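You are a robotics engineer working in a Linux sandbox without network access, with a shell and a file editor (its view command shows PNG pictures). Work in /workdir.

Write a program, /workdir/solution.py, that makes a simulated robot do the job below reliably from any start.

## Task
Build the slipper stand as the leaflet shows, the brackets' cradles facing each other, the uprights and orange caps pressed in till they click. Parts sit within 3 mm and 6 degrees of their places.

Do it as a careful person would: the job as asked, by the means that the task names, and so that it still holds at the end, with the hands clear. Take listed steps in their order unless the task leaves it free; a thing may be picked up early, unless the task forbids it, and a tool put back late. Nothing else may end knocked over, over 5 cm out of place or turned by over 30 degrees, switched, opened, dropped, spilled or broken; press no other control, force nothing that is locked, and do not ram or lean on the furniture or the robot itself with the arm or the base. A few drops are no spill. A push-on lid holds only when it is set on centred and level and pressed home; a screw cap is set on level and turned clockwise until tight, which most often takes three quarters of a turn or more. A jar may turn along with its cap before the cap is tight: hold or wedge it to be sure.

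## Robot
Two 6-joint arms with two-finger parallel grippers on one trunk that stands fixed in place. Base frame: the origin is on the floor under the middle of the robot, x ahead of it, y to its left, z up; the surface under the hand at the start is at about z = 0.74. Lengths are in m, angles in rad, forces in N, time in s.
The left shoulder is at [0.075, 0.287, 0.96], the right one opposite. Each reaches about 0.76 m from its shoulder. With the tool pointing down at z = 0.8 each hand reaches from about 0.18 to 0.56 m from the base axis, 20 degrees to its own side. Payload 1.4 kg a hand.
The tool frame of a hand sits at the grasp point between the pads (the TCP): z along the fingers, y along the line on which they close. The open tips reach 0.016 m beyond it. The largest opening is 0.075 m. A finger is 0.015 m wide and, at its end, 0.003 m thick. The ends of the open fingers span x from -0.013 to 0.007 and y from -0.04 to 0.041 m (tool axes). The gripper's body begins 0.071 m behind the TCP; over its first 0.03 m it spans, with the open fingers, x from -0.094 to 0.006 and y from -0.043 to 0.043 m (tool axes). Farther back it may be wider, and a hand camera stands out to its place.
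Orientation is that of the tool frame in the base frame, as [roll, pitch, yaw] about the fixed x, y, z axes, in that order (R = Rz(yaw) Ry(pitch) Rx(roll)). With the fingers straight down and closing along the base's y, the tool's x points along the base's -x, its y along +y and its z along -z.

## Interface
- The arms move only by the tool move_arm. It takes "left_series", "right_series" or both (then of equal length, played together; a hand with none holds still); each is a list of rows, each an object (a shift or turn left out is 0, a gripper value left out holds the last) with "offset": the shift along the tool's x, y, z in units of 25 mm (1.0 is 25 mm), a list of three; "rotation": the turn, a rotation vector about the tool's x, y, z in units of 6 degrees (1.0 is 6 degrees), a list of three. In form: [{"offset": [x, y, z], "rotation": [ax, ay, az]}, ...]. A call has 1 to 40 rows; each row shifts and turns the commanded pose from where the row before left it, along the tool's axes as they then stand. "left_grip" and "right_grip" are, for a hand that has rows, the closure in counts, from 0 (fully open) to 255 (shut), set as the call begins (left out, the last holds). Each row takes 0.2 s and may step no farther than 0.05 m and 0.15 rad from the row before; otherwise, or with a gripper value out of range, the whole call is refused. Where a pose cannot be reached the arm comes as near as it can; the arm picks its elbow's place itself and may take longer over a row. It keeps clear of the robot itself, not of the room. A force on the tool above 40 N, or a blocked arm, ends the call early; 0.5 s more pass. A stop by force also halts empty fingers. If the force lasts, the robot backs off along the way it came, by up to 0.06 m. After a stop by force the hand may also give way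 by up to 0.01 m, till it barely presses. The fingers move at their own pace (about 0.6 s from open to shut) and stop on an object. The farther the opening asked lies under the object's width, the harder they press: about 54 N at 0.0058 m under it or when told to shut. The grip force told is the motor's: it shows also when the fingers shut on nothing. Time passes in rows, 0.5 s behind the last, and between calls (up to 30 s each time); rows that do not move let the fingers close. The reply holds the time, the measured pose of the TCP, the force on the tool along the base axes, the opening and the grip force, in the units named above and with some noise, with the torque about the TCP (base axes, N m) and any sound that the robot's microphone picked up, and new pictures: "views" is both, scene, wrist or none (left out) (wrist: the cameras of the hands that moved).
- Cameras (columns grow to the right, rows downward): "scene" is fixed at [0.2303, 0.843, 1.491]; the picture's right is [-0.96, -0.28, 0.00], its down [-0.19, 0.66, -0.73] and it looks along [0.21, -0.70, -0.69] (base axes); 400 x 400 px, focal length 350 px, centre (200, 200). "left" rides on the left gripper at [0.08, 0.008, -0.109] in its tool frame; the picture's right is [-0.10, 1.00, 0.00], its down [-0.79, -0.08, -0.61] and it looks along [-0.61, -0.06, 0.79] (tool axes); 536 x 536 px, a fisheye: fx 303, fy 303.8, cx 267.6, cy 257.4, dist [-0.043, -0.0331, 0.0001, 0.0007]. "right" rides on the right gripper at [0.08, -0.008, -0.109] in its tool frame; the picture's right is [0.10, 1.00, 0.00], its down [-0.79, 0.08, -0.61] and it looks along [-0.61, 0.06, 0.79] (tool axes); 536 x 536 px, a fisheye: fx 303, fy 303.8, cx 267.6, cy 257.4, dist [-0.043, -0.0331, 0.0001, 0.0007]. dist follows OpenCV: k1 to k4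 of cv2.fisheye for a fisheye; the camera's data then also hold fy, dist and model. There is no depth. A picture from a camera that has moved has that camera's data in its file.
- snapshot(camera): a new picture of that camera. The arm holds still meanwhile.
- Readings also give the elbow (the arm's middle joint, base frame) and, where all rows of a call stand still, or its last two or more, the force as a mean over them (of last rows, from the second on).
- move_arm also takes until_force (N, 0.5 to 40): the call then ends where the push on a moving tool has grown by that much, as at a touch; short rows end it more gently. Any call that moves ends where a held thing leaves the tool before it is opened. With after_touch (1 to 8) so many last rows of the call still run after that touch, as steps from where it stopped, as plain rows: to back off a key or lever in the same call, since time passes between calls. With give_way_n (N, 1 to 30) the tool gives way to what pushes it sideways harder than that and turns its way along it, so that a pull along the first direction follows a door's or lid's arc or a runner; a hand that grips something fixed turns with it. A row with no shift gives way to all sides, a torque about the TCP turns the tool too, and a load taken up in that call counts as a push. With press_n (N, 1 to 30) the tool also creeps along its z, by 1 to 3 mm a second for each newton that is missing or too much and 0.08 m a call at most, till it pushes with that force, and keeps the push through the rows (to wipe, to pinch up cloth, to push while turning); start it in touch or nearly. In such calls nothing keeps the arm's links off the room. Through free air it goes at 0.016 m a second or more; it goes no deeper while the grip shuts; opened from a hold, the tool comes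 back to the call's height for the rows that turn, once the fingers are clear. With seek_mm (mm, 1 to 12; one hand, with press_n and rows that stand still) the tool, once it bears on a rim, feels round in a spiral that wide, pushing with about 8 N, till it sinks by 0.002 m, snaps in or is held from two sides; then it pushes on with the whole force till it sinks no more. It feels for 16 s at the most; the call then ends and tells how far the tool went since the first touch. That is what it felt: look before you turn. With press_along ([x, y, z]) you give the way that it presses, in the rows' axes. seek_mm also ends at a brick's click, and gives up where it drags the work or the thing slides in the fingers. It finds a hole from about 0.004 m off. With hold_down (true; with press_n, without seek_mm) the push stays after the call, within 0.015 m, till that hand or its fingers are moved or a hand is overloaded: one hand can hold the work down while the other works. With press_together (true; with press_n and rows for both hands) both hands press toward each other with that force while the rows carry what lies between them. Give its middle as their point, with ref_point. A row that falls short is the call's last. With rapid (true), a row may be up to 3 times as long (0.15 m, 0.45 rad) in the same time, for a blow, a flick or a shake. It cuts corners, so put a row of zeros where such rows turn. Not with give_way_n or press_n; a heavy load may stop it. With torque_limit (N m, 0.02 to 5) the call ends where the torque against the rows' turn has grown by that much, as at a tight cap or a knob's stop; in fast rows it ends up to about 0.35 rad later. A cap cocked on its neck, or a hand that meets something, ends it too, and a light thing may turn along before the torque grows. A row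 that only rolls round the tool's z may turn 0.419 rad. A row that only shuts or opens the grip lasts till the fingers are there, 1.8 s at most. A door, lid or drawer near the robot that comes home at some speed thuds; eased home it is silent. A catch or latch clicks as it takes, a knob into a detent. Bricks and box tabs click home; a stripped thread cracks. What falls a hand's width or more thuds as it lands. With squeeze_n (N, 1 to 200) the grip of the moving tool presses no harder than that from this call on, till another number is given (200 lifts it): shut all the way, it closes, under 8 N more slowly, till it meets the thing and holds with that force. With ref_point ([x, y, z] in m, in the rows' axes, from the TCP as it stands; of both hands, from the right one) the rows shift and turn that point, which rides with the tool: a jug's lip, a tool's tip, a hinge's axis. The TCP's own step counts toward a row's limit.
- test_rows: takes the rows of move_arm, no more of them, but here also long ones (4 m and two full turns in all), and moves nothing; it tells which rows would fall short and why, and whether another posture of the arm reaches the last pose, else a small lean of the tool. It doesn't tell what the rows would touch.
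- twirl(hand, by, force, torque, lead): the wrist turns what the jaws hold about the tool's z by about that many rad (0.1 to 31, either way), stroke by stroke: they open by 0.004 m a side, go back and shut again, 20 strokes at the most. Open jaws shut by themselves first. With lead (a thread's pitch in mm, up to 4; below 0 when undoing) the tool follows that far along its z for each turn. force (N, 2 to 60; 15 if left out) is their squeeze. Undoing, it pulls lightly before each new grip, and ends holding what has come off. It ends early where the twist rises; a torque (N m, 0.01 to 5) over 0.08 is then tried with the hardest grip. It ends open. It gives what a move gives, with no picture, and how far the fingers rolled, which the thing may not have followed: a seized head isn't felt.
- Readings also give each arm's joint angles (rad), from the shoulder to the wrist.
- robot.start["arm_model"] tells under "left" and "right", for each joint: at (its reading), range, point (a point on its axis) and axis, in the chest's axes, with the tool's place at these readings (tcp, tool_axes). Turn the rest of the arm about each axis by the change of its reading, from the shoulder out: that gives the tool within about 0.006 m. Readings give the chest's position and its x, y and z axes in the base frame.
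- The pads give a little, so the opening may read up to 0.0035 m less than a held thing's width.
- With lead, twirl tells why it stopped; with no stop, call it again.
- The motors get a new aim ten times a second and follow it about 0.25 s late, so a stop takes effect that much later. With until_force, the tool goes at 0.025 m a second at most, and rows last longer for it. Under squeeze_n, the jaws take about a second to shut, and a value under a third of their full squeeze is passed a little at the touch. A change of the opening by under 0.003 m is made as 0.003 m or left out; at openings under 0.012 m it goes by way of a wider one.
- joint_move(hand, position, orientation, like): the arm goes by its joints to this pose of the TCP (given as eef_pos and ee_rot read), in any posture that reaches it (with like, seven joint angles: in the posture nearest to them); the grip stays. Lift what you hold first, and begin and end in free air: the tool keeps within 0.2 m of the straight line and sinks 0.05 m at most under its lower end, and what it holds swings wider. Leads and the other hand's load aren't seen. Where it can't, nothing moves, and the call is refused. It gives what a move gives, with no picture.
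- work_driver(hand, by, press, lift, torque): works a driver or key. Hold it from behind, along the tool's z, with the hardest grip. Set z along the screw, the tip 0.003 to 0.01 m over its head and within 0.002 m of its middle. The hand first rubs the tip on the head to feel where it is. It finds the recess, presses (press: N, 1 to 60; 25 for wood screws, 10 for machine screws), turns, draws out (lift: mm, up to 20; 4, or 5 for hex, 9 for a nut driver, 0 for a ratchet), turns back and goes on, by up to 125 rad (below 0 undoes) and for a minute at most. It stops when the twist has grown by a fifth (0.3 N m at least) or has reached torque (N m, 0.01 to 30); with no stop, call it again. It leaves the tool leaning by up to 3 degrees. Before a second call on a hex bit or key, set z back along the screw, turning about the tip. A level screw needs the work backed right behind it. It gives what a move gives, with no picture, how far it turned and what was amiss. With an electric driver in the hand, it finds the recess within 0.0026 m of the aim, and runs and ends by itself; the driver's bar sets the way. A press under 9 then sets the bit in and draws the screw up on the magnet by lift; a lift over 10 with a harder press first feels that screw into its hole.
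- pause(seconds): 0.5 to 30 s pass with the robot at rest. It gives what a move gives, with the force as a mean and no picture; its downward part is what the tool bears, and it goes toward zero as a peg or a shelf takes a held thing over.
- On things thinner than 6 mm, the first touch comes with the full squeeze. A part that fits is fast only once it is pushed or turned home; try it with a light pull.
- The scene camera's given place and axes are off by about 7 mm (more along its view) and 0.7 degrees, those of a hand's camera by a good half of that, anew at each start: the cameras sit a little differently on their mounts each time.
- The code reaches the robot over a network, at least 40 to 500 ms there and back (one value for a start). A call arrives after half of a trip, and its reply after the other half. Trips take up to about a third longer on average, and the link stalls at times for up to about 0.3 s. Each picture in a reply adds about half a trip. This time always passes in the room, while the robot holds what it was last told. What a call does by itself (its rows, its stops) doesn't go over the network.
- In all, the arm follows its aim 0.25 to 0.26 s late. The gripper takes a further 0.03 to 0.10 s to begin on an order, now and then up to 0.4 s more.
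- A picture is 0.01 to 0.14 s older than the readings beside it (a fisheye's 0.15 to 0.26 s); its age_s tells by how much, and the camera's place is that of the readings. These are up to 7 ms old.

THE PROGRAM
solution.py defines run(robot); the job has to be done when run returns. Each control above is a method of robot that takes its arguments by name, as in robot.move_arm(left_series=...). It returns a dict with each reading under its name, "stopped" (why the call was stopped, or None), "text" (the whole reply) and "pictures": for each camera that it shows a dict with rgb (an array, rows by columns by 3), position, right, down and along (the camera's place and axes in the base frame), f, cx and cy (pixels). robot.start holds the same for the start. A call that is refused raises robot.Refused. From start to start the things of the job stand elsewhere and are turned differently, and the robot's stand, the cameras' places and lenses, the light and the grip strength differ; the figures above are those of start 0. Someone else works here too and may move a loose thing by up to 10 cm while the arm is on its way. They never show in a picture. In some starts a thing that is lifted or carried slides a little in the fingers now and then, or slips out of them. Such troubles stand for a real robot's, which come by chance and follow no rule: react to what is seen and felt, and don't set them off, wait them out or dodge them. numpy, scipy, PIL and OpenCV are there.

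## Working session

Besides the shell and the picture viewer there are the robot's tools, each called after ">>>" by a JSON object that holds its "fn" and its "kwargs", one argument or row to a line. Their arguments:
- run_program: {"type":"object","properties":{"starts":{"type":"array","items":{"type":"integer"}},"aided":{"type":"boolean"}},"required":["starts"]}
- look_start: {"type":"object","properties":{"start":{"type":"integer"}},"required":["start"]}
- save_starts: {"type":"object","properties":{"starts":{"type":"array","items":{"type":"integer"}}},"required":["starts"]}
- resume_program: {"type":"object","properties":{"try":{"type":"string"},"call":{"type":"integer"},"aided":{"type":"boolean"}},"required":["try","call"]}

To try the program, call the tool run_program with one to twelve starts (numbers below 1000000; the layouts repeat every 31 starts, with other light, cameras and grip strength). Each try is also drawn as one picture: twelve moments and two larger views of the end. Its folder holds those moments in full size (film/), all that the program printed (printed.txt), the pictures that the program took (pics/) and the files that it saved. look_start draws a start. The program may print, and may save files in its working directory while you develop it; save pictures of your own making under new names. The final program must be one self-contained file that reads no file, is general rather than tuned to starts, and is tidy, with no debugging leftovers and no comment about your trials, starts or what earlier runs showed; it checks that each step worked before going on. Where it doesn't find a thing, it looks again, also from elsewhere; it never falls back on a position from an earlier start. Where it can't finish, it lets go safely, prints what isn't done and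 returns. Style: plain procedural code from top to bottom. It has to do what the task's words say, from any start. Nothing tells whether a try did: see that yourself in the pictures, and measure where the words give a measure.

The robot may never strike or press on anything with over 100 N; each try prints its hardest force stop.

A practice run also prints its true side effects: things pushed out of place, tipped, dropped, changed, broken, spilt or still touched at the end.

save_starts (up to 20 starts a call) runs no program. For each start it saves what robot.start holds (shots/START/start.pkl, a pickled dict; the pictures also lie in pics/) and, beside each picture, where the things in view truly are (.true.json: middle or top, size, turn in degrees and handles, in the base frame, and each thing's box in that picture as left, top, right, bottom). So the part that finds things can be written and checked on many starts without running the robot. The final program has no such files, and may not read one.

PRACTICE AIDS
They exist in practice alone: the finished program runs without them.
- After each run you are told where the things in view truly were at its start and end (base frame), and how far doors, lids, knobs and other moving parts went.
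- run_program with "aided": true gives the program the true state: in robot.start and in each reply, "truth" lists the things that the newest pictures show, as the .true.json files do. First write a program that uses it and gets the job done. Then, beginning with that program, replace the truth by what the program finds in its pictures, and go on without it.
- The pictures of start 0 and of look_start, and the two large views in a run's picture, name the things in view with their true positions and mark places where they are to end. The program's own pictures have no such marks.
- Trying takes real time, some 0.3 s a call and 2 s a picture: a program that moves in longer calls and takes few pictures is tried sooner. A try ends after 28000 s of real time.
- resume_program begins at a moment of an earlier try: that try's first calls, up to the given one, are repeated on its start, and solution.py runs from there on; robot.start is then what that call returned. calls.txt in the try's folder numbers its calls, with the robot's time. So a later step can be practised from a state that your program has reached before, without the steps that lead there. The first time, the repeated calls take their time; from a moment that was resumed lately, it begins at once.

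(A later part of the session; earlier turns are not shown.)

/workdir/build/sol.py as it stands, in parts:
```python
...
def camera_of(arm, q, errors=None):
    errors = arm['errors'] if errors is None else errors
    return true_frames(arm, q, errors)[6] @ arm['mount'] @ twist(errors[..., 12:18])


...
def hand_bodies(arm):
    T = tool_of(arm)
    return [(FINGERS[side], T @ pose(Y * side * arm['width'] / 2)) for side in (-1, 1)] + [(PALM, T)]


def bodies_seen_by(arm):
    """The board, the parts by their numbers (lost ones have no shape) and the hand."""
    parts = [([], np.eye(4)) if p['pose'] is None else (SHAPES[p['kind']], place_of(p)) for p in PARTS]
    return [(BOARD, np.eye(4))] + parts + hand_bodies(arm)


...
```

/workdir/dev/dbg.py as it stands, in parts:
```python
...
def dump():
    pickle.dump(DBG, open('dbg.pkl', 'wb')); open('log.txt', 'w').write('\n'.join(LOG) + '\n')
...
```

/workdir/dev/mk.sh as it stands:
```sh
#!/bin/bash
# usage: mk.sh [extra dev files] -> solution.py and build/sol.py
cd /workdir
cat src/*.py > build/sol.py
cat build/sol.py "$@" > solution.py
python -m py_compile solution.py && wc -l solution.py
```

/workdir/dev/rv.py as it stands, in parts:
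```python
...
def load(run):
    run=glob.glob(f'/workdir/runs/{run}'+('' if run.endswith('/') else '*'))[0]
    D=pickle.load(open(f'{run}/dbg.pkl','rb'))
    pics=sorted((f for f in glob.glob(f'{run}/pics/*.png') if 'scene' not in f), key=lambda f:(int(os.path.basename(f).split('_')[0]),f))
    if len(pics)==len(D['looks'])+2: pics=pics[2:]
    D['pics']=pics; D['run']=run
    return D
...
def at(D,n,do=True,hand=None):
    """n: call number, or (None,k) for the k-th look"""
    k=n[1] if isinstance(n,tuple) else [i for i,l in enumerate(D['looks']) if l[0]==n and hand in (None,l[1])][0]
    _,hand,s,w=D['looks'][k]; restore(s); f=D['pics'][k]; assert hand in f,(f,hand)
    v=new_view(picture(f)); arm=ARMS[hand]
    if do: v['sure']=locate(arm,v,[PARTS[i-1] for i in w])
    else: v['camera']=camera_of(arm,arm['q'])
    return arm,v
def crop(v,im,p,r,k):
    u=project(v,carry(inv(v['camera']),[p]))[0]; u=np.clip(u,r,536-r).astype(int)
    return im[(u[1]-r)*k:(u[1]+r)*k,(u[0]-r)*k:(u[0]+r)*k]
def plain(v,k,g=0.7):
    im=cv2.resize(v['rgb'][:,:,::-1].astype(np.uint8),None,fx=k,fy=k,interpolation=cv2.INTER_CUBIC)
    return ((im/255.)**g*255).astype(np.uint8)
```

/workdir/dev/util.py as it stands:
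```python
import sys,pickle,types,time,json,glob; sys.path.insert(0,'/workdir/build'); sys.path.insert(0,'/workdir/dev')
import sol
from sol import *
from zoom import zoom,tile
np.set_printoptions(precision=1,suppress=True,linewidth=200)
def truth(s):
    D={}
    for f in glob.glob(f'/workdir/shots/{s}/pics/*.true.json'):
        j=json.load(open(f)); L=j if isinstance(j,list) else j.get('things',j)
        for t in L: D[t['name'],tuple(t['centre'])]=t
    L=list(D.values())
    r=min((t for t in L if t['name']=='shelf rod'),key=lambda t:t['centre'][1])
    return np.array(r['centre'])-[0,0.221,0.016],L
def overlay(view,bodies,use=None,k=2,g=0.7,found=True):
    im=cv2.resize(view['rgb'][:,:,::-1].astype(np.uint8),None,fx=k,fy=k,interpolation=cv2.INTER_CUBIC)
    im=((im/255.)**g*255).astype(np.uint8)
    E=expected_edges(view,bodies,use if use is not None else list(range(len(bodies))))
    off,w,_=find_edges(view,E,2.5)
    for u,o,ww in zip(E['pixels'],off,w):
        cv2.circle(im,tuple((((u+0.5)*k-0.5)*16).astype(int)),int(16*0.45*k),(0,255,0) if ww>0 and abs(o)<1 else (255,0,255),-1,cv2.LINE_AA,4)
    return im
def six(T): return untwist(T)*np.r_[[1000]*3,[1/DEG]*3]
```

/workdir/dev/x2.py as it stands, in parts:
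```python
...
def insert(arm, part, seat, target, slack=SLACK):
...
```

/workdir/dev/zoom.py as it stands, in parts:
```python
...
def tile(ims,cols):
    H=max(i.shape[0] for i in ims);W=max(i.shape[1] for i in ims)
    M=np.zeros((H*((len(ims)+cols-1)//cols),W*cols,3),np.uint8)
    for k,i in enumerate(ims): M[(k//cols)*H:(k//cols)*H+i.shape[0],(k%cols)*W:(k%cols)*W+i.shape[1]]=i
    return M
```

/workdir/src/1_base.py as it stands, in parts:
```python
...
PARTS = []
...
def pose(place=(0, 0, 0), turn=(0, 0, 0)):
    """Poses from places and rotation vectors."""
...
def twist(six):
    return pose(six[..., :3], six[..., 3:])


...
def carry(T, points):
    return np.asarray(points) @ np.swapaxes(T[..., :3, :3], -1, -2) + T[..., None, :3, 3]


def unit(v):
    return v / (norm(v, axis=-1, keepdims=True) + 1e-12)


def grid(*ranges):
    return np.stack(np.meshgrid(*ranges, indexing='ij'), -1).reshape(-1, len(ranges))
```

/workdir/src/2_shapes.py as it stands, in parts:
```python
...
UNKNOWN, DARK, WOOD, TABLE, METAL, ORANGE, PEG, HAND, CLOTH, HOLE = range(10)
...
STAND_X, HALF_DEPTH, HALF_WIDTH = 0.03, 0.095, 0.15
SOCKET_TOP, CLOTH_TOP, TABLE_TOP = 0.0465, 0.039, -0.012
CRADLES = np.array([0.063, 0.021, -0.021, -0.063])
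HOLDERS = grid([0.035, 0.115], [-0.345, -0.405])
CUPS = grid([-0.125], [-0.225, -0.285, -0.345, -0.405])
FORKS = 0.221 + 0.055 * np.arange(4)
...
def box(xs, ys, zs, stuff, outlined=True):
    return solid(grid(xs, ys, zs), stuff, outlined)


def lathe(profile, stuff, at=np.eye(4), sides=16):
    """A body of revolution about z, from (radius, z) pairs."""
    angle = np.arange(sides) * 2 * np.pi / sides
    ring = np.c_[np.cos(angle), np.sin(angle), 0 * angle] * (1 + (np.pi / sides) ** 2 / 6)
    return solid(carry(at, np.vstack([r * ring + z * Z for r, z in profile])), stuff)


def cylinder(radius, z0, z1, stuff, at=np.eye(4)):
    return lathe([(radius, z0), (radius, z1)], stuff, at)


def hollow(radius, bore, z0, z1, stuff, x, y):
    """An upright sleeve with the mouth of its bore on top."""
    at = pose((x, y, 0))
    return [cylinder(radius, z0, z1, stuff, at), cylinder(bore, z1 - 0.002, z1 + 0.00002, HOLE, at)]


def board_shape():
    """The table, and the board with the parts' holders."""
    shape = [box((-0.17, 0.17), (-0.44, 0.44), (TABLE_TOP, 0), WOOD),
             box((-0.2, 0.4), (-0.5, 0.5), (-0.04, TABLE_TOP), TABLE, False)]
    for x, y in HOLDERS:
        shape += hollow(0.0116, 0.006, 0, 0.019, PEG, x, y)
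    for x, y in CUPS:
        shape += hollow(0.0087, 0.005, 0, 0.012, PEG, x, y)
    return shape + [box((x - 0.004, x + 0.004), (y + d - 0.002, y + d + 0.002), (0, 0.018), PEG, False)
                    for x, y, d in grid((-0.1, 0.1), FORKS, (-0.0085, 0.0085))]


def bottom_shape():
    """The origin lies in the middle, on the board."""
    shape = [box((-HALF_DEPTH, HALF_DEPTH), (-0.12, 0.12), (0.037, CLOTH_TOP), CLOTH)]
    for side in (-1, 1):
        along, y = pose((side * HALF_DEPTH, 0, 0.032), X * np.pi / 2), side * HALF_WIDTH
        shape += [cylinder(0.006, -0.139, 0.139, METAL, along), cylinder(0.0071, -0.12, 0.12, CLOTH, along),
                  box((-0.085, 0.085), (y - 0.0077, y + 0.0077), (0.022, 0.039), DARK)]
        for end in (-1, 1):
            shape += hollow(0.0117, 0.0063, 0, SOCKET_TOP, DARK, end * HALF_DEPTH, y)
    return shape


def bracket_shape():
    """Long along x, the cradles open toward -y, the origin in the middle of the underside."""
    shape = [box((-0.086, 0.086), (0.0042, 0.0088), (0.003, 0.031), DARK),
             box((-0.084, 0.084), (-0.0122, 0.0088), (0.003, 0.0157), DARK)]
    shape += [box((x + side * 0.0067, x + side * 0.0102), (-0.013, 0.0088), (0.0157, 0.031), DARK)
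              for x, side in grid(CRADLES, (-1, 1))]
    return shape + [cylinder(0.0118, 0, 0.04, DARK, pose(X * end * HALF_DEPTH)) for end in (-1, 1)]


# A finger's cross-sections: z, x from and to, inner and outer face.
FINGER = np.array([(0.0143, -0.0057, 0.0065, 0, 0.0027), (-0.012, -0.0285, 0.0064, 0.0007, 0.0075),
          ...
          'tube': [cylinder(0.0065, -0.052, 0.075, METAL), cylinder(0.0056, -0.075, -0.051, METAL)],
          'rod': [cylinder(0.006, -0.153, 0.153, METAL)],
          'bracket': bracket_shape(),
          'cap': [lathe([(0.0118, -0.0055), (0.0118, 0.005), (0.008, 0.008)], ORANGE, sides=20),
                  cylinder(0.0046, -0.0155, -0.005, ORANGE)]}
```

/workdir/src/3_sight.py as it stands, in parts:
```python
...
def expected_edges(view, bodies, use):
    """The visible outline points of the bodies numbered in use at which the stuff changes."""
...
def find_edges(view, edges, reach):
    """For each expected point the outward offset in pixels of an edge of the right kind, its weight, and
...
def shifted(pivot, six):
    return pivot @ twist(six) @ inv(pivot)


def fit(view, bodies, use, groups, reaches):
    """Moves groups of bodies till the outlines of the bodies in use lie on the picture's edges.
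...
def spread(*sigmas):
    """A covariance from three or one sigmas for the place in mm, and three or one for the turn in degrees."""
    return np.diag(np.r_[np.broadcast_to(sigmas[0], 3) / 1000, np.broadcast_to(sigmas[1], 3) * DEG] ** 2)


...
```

View /workdir/v/a.png

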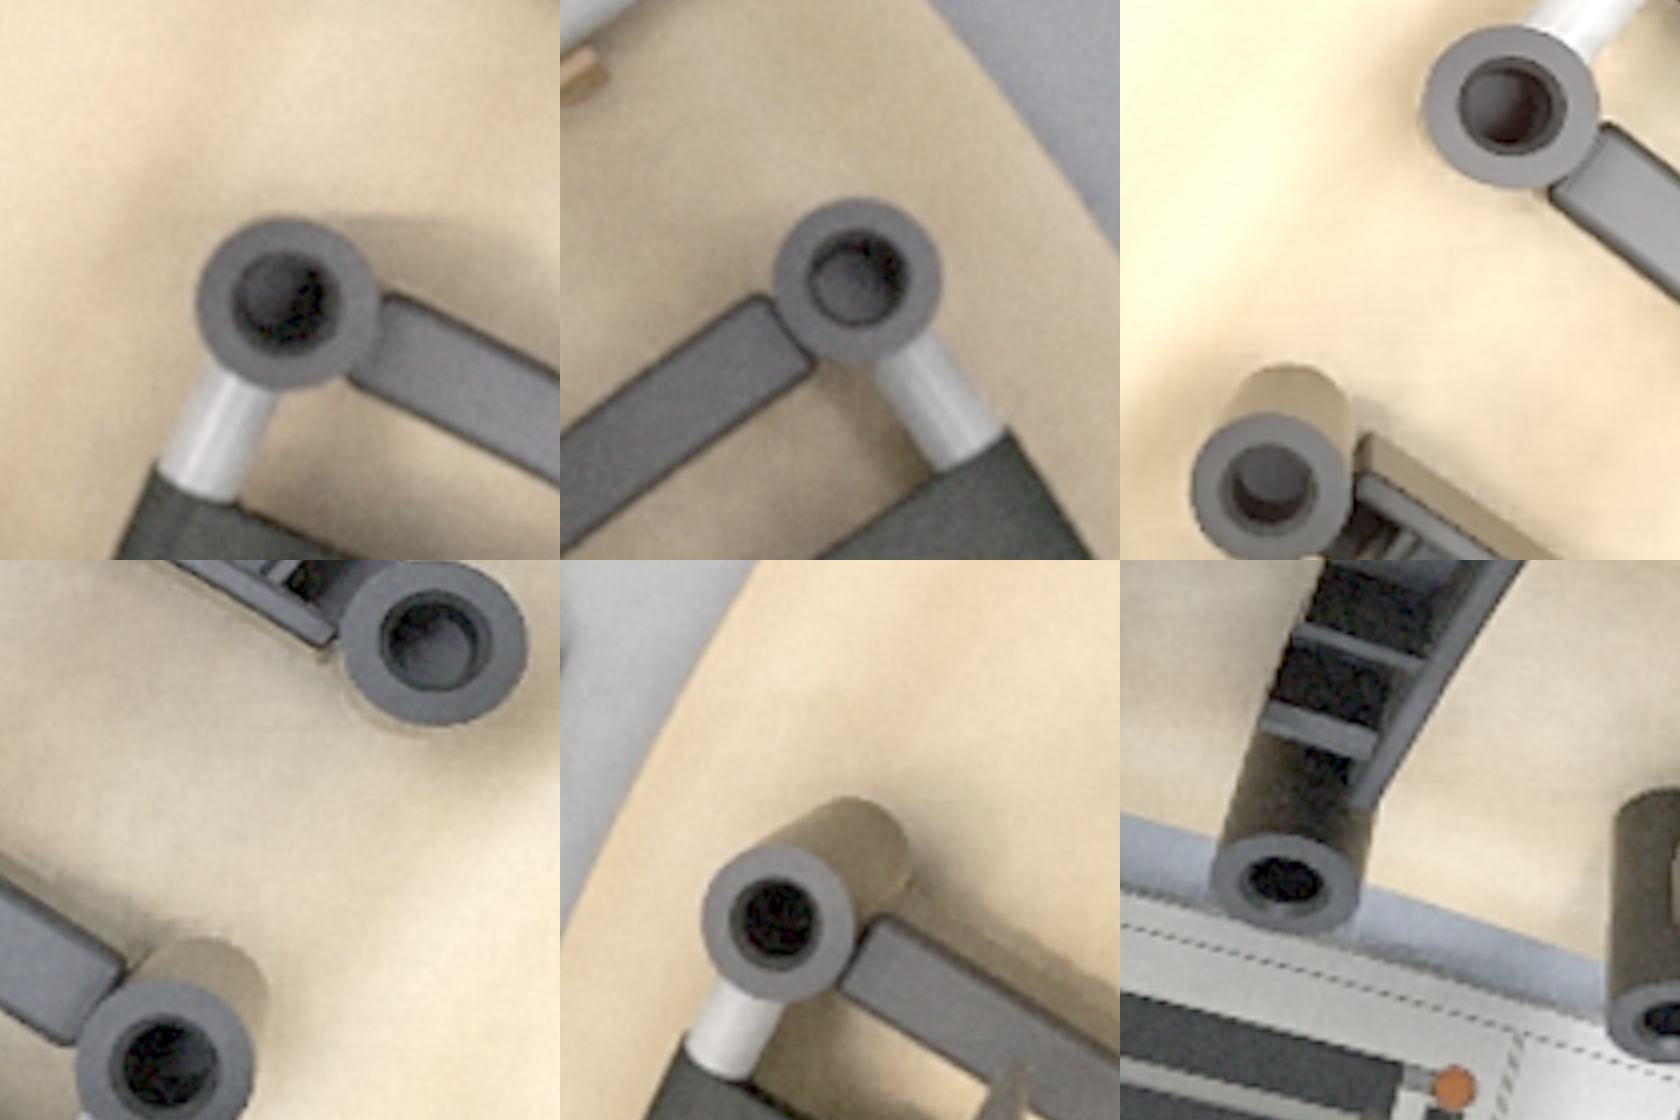

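```bash
cd /workdir && cat > dev/ba2.py <<'EOF'
import sys; sys.path.insert(0,'/workdir/dev')
from rv import *
G=dict(bx=170,by=440,bt=12,hr=11.6,hb=6,hh=19,cr=8.7,cb=5,ch=12,hd=95,hw=150,cly=120,clz=39,mz=32,mr=6,rr=7.1,barx=85,baro=7.7,bari=7.7,bar0=22,bar1=39,sr=11.7,sb=7,st=46.5,
       tr=6.5,tz0=0,tz1=150,rodr=6,rodl=153,rodz=16,
       Bx=86,By0=4.2,By1=8.8,Bz0=3,Bz1=31,Fx=84,Fy0=-12.2,Fz1=15.7,Ri=6.7,Ro=10.2,Ry0=-13,Rz1=31,C1=21,C2=63,Sr=11.8,Sb=6.8,Sh=40,Sd=95,
       cR=11.8,cz0=10,cz1=20.5,cz2=23.5,cR2=8)
def shapes(G):
    g=types.SimpleNamespace(**{k:v/1000 for k,v in G.items()})
    board=[box((-g.bx,g.bx),(-g.by,g.by),(-g.bt,0),WOOD),box((-0.2,0.4),(-0.5,0.5),(-0.04,-g.bt),TABLE,False)]
    for x,y in HOLDERS: board+=hollow(g.hr,g.hb,0,g.hh,PEG,x,y)
    for x,y in CUPS: board+=hollow(g.cr,g.cb,0,g.ch,PEG,x,y)
    board+=[box((x-0.004,x+0.004),(y+d-0.002,y+d+0.002),(0,0.018),PEG,False) for x,y,d in grid((-0.1,0.1),FORKS,(-0.0085,0.0085))]
    b=[box((-g.hd,g.hd),(-g.cly,g.cly),(g.clz-0.002,g.clz),CLOTH)]
    for side in (-1,1):
        along,y=pose((side*g.hd,0,g.mz),X*np.pi/2),side*g.hw
        b+=[cylinder(g.mr,-0.139,0.139,METAL,along),cylinder(g.rr,-g.cly,g.cly,CLOTH,along),box((-g.barx,g.barx),(y-side*g.bari,y+side*g.baro),(g.bar0,g.bar1),DARK)]
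        for end in (-1,1): b+=hollow(g.sr,g.sb,0,g.st,DARK,end*g.hd,y)
    br=[box((-g.Bx,g.Bx),(g.By0,g.By1),(g.Bz0,g.Bz1),DARK),box((-g.Fx,g.Fx),(g.Fy0,g.By1),(g.Bz0,g.Fz1),DARK)]
    br+=[box((x+side*g.Ri,x+side*g.Ro),(g.Ry0,g.By1),(g.Fz1,g.Rz1),DARK) for x,side in grid([-g.C2,-g.C1,g.C1,g.C2],(-1,1))]
    for end in (-1,1): br+=hollow(g.Sr,g.Sb,0,g.Sh,DARK,end*g.Sd,0)
    return dict(board=board,bottom=b,bracket=br,tube=[cylinder(g.tr,-0.055,g.tz1-0.075,METAL)],rod=[cylinder(g.rodr,-g.rodl,g.rodl,METAL,pose((-(g.rodz-0.016),0,0)))],
      cap=[lathe([(g.cR,g.cz0),(g.cR,g.cz1),(g.cR2,g.cz2)],ORANGE,sides=20),cylinder(0.0046,0,g.cz0+0.0005,ORANGE)])
def scene(s):
    b,L=truth(s); out=[('board',np.eye(4)),('bottom',pose(STAND_X*X))]
    out+=[('tube',pose((x,y,0.075))) for x,y in HOLDERS]+[('rod',pose((0,y,0.016),Y*np.pi/2)) for y in FORKS]
    for t in L:
        c=np.array(t['centre'])-b
        if 'bracket' in t['name'] and t['tilt']<1 and abs(c[0]-0.035)<0.002:
            out.append(('bracket',pose((0.035,-0.215 if c[1]>-0.24 else -0.275,0),Z*(0 if c[1]>-0.24 else np.pi))))
        if 'cap' in t['name'] and t['tilt']<1 and c[2]<0.014: out.append(('cap',pose((c[0],c[1],0))))
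    return out
views=[]
for run in sorted(glob.glob('/workdir/runs/009*')):
    s=int(run.split('start')[1]); D=load(run.split('/')[-1]+'/')
    if s in (9,22): continue
    for k in range(len(D['looks'])):
        arm,v=at(D,(None,k))
        if v['sure']:
            v['camera']=pose(STAND_X*X)@inv(PARTS[0]['pose'])@v['camera']
            views.append((s,k,v,scene(s),[b for b in hand_bodies(arm)],inv(camera_of(arm,arm['q']))))
names=list(G)
for it in range(3):
    S=shapes(G); dS=[shapes(dict(G,**{n:G[n]+0.2})) for n in names]
    H=np.zeros((len(names),)*2); r=np.zeros(len(names)); tot=[]
    for s,k,v,sc,hand,ci in views:
        bodies=[(S[n],T) for n,T in sc]+[(sh,v['camera']@ci@T) for sh,T in hand]
        use=list(range(len(sc)))
        loose=[i for i,(n,T) in enumerate(sc) if n in('tube','cap','bracket','rod')]
        def dbt(n): return {'tube':spread(0.01,(0.7,0.7,0.001)),'cap':spread((0.6,0.6,0.01),0.001),'bracket':spread((0.5,0.6,0.01),(0.001,0.001,0.1)),'rod':spread((0.01,0.5,0.5),0.001)}[n]
        groups=[(use,v['camera'],spread(5,1.5))]+[([i],sc[i][1]@pose(-0.065*Z*(sc[i][0]=='tube')),dbt(sc[i][0])) for i in loose]
        tw,_,cnt,fnd=fit(v,bodies,use,groups,(4,2.5) if it else (7,4,2.5))
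        for (m,p,_),t in list(zip(groups,tw))[:0:-1]: bodies[m[0]]=(bodies[m[0]][0],shifted(p,t)@bodies[m[0]][1])
        old=v['camera']; v['camera']=old@inv(twist(tw[0]))
        bodies[len(sc):]=[(sh,v['camera']@ci@T) for sh,T in hand]
        groups[0]=(use,v['camera'],groups[0][2])
        E=expected_edges(v,bodies,use); off,w,gl=find_edges(v,E,2.5)
        A=np.zeros((len(off),len(names)))
        for b in use:
            m=np.flatnonzero(E['body']==b); n,T=sc[b][0],bodies[b][1]
            if not len(m): continue
            p=carry(inv(T),E['points'][m]); sl=E['slope'][m]@T[:3,:3]; u=unit(sl)
            err=np.array([np.abs((u@x['corners'].T).max(1)-(u*p).sum(1))+np.abs((p@x['planes'][:,:3].T+x['planes'][:,3]).max(1))+(x['stuff']!=E['inner'][m]) for x in S[n]]); own=err.argmin(0)
            for j in np.unique(own):
                mm_=own==j; c0=S[n][j]['corners']
                for a,d in enumerate(dS):
                    c1=d[n][j]['corners']
                    if np.abs(c1-c0).max()>1e-9: A[m[mm_],a]=((sl[mm_]@c1.T).max(1)-(sl[mm_]@c0.T).max(1))/0.2
        cols=[]
        for mem,p,_ in groups:
            sl=E['slope']@p[:3,:3]*np.isin(E['body'],mem)[:,None]; cols+=[sl,np.cross(carry(inv(p),E['points']),sl)]
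        J=np.column_stack(cols+[gl]); P=block_diag(*[inv(g[2]) for g in groups],4)
        g0=np.sum(w*gl*off*(np.abs(off)<1.2))/np.sum(w*gl*gl*(np.abs(off)<1.2))
        ww=w/(1+((off-g0*gl)/(1.2 if it<2 else 0.8))**2)**2*0.25
        t0=np.r_[np.zeros(6),tw[1:].ravel(),0]
        N=J.T@(ww[:,None]*J)+P; B=J.T@(ww[:,None]*A); rhs=J.T@(ww*off)-P@t0
        H+=A.T@(ww[:,None]*A)-B.T@np.linalg.solve(N,B); r+=A.T@(ww*off)-B.T@np.linalg.solve(N,rhs)
        tot.append((fnd[:2].sum()/cnt[:2].sum(),g0))
    pr=np.array([1e4 if n in('by','hw') else 0.5 for n in names])
    d=np.linalg.solve(H+np.diag(pr),r); sd=np.sqrt(np.diag(inv(H+np.diag(pr))))
    for n,x in zip(names,d): G[n]+=x
    print(it,np.mean(tot,0).round(3).tolist(),' '.join('%s=%.2f(%.2f)'%(n,G[n],e) for n,e in zip(names,sd)),flush=True)
pickle.dump((G,[(s,k,v['camera']) for s,k,v,*_ in views]),open('/workdir/dev/ba2.pkl','wb'))
ims=[]
for s,k,v,sc,hand,ci in views:
    if (s,k) in ((24,7),(24,8),(11,7),(24,3)):
        S=shapes(G); ims.append(overlay(v,[(S[n],T) for n,T in sc]+[(sh,v['camera']@ci@T) for sh,T in hand],k=3,g=0.55)[:900])
cv2.imwrite('/workdir/v/a.png',cv2.resize(tile(ims,2),None,fx=0.6,fy=0.6,interpolation=cv2.INTER_AREA))
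EOF
time python dev/ba2.py
```

```text
0 [0.825, 0.095] bx=169.61(0.08) by=440.00(0.01) bt=12.00(1.41) hr=11.65(0.09) hb=6.00(1.41) hh=19.46(0.58) cr=8.55(0.10) cb=5.64(0.15) ch=11.57(0.36) hd=95.00(0.07) hw=150.00(0.01) cly=120.13(0.10) clz=37.77(0.35) mz=32.49(0.19) mr=5.90(0.06) rr=6.99(0.06) barx=84.98(1.41) baro=7.64(0.07) bari=7.56(0.07) bar0=22.19(0.26) bar1=39.20(0.27) sr=11.61(0.05) sb=7.07(0.05) st=46.80(0.20) tr=6.47(0.04) tz0=0.00(1.41) tz1=150.28(0.49) rodr=5.69(0.02) rodl=152.79(0.17) rodz=16.25(0.20) Bx=86.00(1.41) By0=4.37(1.12) By1=8.77(0.08) Bz0=3.24(0.37) Bz1=30.88(0.29) Fx=83.74(0.37) Fy0=-12.50(0.11) Fz1=15.68(0.57) Ri=6.77(0.17) Ro=10.29(0.19) Ry0=-12.84(0.11) Rz1=31.01(0.42) C1=20.98(0.17) C2=63.02(0.17) Sr=11.68(0.06) Sb=6.98(0.08) Sh=40.70(0.25) Sd=95.06(0.10) cR=11.66(0.08) cz0=10.70(0.35) cz1=21.09(0.30) cz2=23.43(1.02) cR2=7.91(1.24)
1 [0.865, 0.004] bx=169.51(0.07) by=439.99(0.01) bt=12.00(1.41) hr=11.67(0.09) hb=6.00(1.41) hh=19.62(0.54) cr=8.49(0.10) cb=5.88(0.14) ch=11.04(0.40) hd=95.02(0.07) hw=150.00(0.01) cly=120.03(0.10) clz=36.63(0.31) mz=32.52(0.18) mr=5.90(0.05) rr=6.97(0.06) barx=84.96(1.41) baro=7.64(0.07) bari=7.52(0.07) bar0=22.15(0.25) bar1=39.16(0.26) sr=11.59(0.05) sb=7.10(0.05) st=46.82(0.19) tr=6.45(0.04) tz0=0.00(1.41) tz1=150.35(0.49) rodr=5.47(0.02) rodl=152.81(0.17) rodz=16.41(0.20) Bx=86.00(1.41) By0=4.51(1.12) By1=8.78(0.08) Bz0=3.39(0.37) Bz1=30.84(0.28) Fx=83.67(0.34) Fy0=-12.56(0.10) Fz1=15.64(0.55) Ri=6.75(0.17) Ro=10.37(0.17) Ry0=-12.80(0.11) Rz1=30.88(0.31) C1=20.98(0.17) C2=63.02(0.17) Sr=11.66(0.06) Sb=7.06(0.07) Sh=40.84(0.23) Sd=95.06(0.10) cR=11.65(0.07) cz0=10.87(0.33) cz1=21.24(0.29) cz2=23.41(1.14) cR2=7.88(1.35)
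2 [0.875, -0.038] bx=169.49(0.08) by=439.99(0.01) bt=12.00(1.41) hr=11.65(0.09) hb=6.00(1.41) hh=19.67(0.58) cr=8.55(0.11) cb=5.79(0.19) ch=10.45(0.50) hd=95.03(0.07) hw=150.00(0.01) cly=120.01(0.10) clz=36.32(0.29) mz=32.55(0.19) mr=5.91(0.06) rr=6.99(0.06) barx=84.95(1.41) baro=7.69(0.07) bari=7.54(0.07) bar0=22.25(0.25) bar1=39.07(0.26) sr=11.61(0.05) sb=7.13(0.05) st=46.81(0.20) tr=6.45(0.04) tz0=0.00(1.41) tz1=150.38(0.50) rodr=5.32(0.03) rodl=152.85(0.19) rodz=16.54(0.21) Bx=85.99(1.41) By0=4.58(1.14) By1=8.82(0.08) Bz0=3.69(0.39) Bz1=30.83(0.29) Fx=83.64(0.34) Fy0=-12.61(0.11) Fz1=15.56(0.57) Ri=6.73(0.18) Ro=10.39(0.18) Ry0=-12.80(0.11) Rz1=30.88(0.32) C1=20.98(0.18) C2=63.01(0.17) Sr=11.65(0.06) Sb=7.07(0.08) Sh=40.90(0.23) Sd=95.05(0.10) cR=11.65(0.08) cz0=10.93(0.34) cz1=21.26(0.30) cz2=23.42(1.14) cR2=7.88(1.35)
real	0m54.398s
user	1m10.461s
sys	0m3.078s
```

```bash
cd /workdir && cat > /tmp/a.py <<'EOF'
import sys; sys.path.insert(0,'/workdir/dev')
from rv import *
ims=[]
for run,k,p in (('009_start24',2,(-0.12,0.24,0.016)),('009_start24',3,(0.11,0.24,0.016)),('009_start11',2,(-0.12,0.24,0.016)),('009_start24',7,(-0.02,-0.24,0.03)),('009_start11',8,(0.08,-0.22,0.03)),('009_start2',8,(0.08,-0.26,0.03))):
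    D=load(run+'/'); arm,v=at(D,(None,k))
    ims.append(crop(v,plain(v,4,0.55),p,70,4))
cv2.imwrite('/workdir/v/a.png',tile(ims,3))
EOF
python /tmp/a.py
```

```text
(no output)
```

View /workdir/v/a.png

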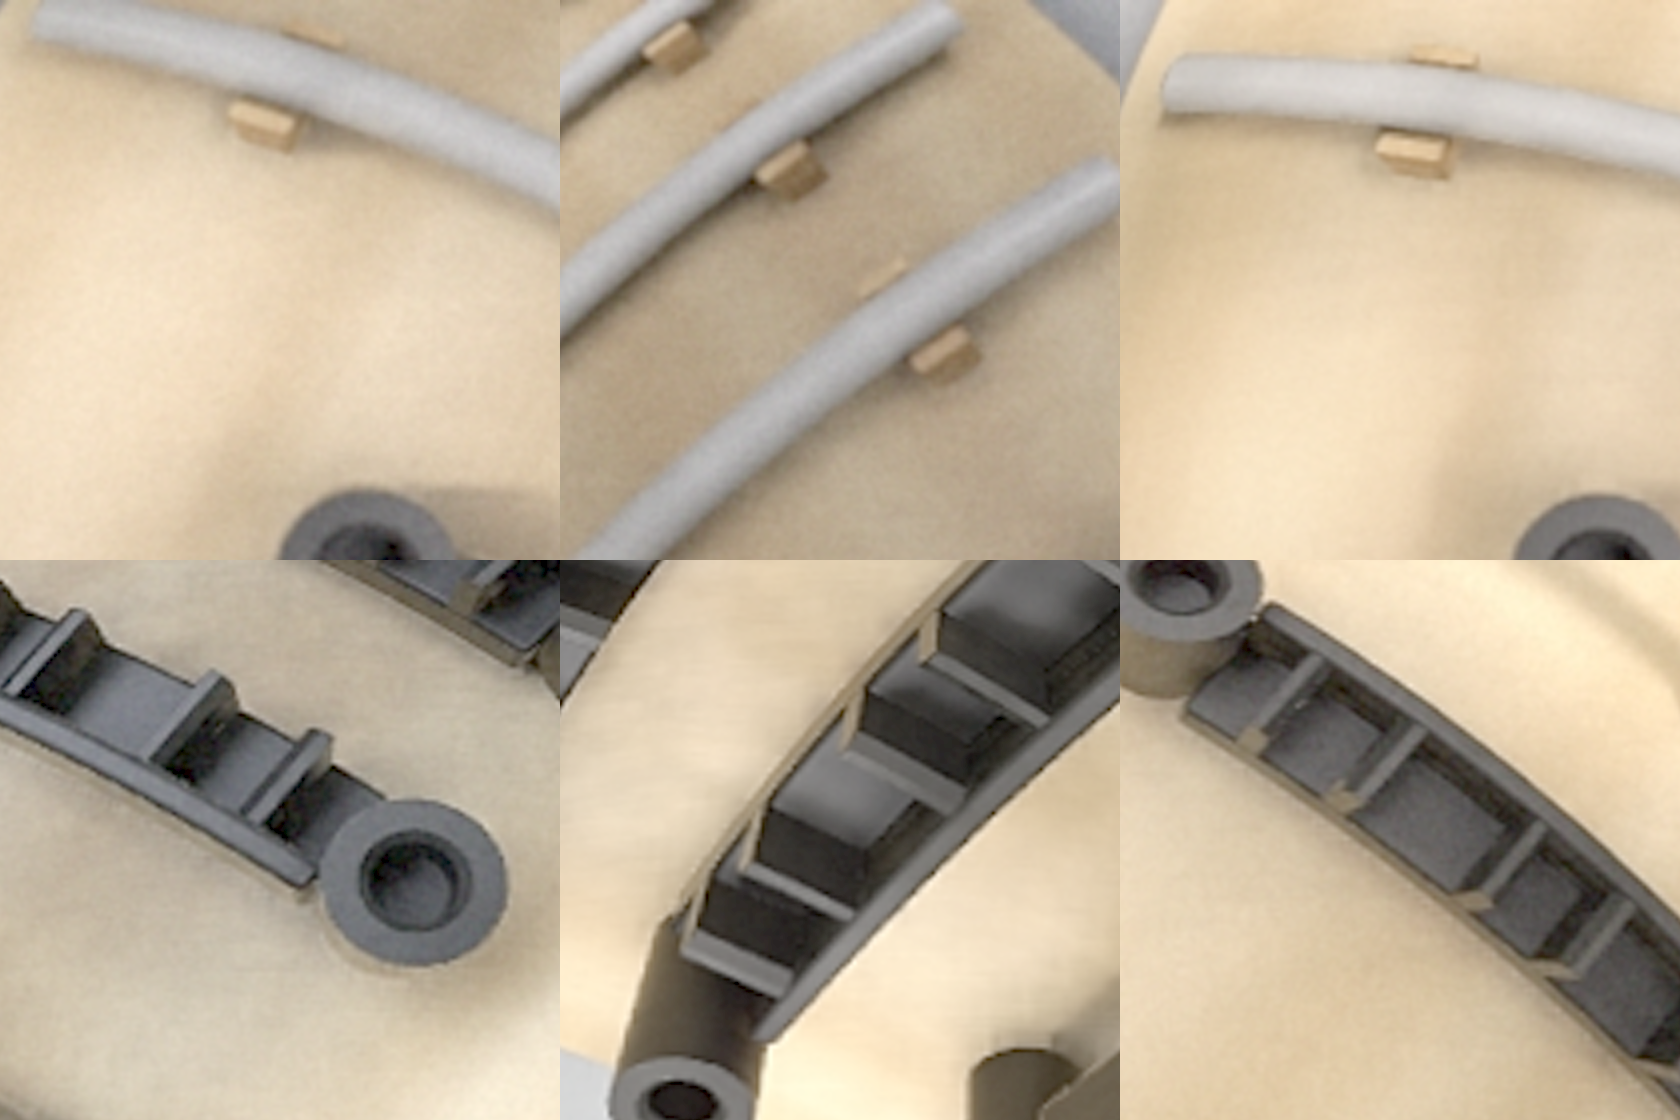

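```bash
cd /workdir && python - <<'EOF'
p='src/2_shapes.py'; s=open(p).read()
s=s.replace("SOCKET_TOP, CLOTH_TOP, TABLE_TOP = 0.0465, 0.039, -0.012","SOCKET_TOP, CLOTH_TOP, TABLE_TOP = 0.0465, 0.0363, -0.012")
s=s.replace("box((-0.17, 0.17), (-0.44, 0.44), (TABLE_TOP, 0), WOOD)","box((-0.1695, 0.1695), (-0.44, 0.44), (TABLE_TOP, 0), WOOD)")
s=s.replace("hollow(0.0116, 0.006, 0, 0.019, PEG, x, y)","hollow(0.0116, 0.0062, 0, 0.0195, PEG, x, y)").replace("hollow(0.0087, 0.005, 0, 0.012, PEG, x, y)","hollow(0.0086, 0.0057, 0, 0.011, PEG, x, y)")
s=s.replace("(0.037, CLOTH_TOP), CLOTH)","(0.034, CLOTH_TOP), CLOTH)").replace("pose((side * HALF_DEPTH, 0, 0.032), X * np.pi / 2)","pose((side * HALF_DEPTH, 0, 0.0325), X * np.pi / 2)")
s=s.replace("cylinder(0.006, -0.139, 0.139, METAL, along), cylinder(0.0071, -0.12","cylinder(0.0059, -0.139, 0.139, METAL, along), cylinder(0.007, -0.12").replace("(y - 0.0077, y + 0.0077)","(y - 0.0076, y + 0.0076)")
s=s.replace("hollow(0.0117, 0.0063, 0, SOCKET_TOP","hollow(0.0117, 0.0071, 0, SOCKET_TOP")
a=s.index("    shape = [box((-0.086, 0.086)"); b=s.index("# A finger's")
s=s[:a]+'''    shape = [box((-0.085, 0.085), (0.0045, 0.0088), (0.004, 0.031), DARK),
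             box((-0.084, 0.084), (-0.0126, 0.0088), (0.004, 0.0157), DARK)]
    shape += [box((x + side * 0.0067, x + side * 0.0104), (-0.0128, 0.0088), (0.0157, 0.031), DARK)
              for x, side in grid(CRADLES, (-1, 1))]
    for end in (-1, 1):
        shape += hollow(0.0117, 0.007, 0, 0.0405, DARK, end * HALF_DEPTH, 0)
    return shape


'''+s[b:]
s=s.replace("cylinder(0.006, -0.153, 0.153, METAL)","cylinder(0.0054, -0.153, 0.153, METAL)")
s=s.replace("lathe([(0.0118, -0.0055), (0.0118, 0.005), (0.008, 0.008)], ORANGE, sides=20)","lathe([(0.0117, -0.0047), (0.0117, 0.0057), (0.008, 0.008)], ORANGE, sides=20)").replace("cylinder(0.0046, -0.0155, -0.005, ORANGE)","cylinder(0.005, -0.0155, -0.004, ORANGE)")
open(p,'w').write(s)
EOF
dev/mk.sh; cat > /tmp/a.py <<'EOF'
import sys; sys.path.insert(0,'/workdir/dev')
from rv import *
ims=[]
for run,k in (('009_start22',0),('009_start22',1),('009_start9',0),('009_start9',1),('009_start30',5),('009_start2',0)):
    D=load(run+'/'); arm,v=at(D,(None,k)); B=bodies_seen_by(arm)
    ims.append(overlay(v,B,use=[0,1,len(B)-3,len(B)-2],k=2))
cv2.imwrite('/workdir/v/a.png',cv2.resize(tile(ims,3),None,fx=0.6,fy=0.6,interpolation=cv2.INTER_AREA))
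EOF
python /tmp/a.py
```

```text
928 solution.py
```

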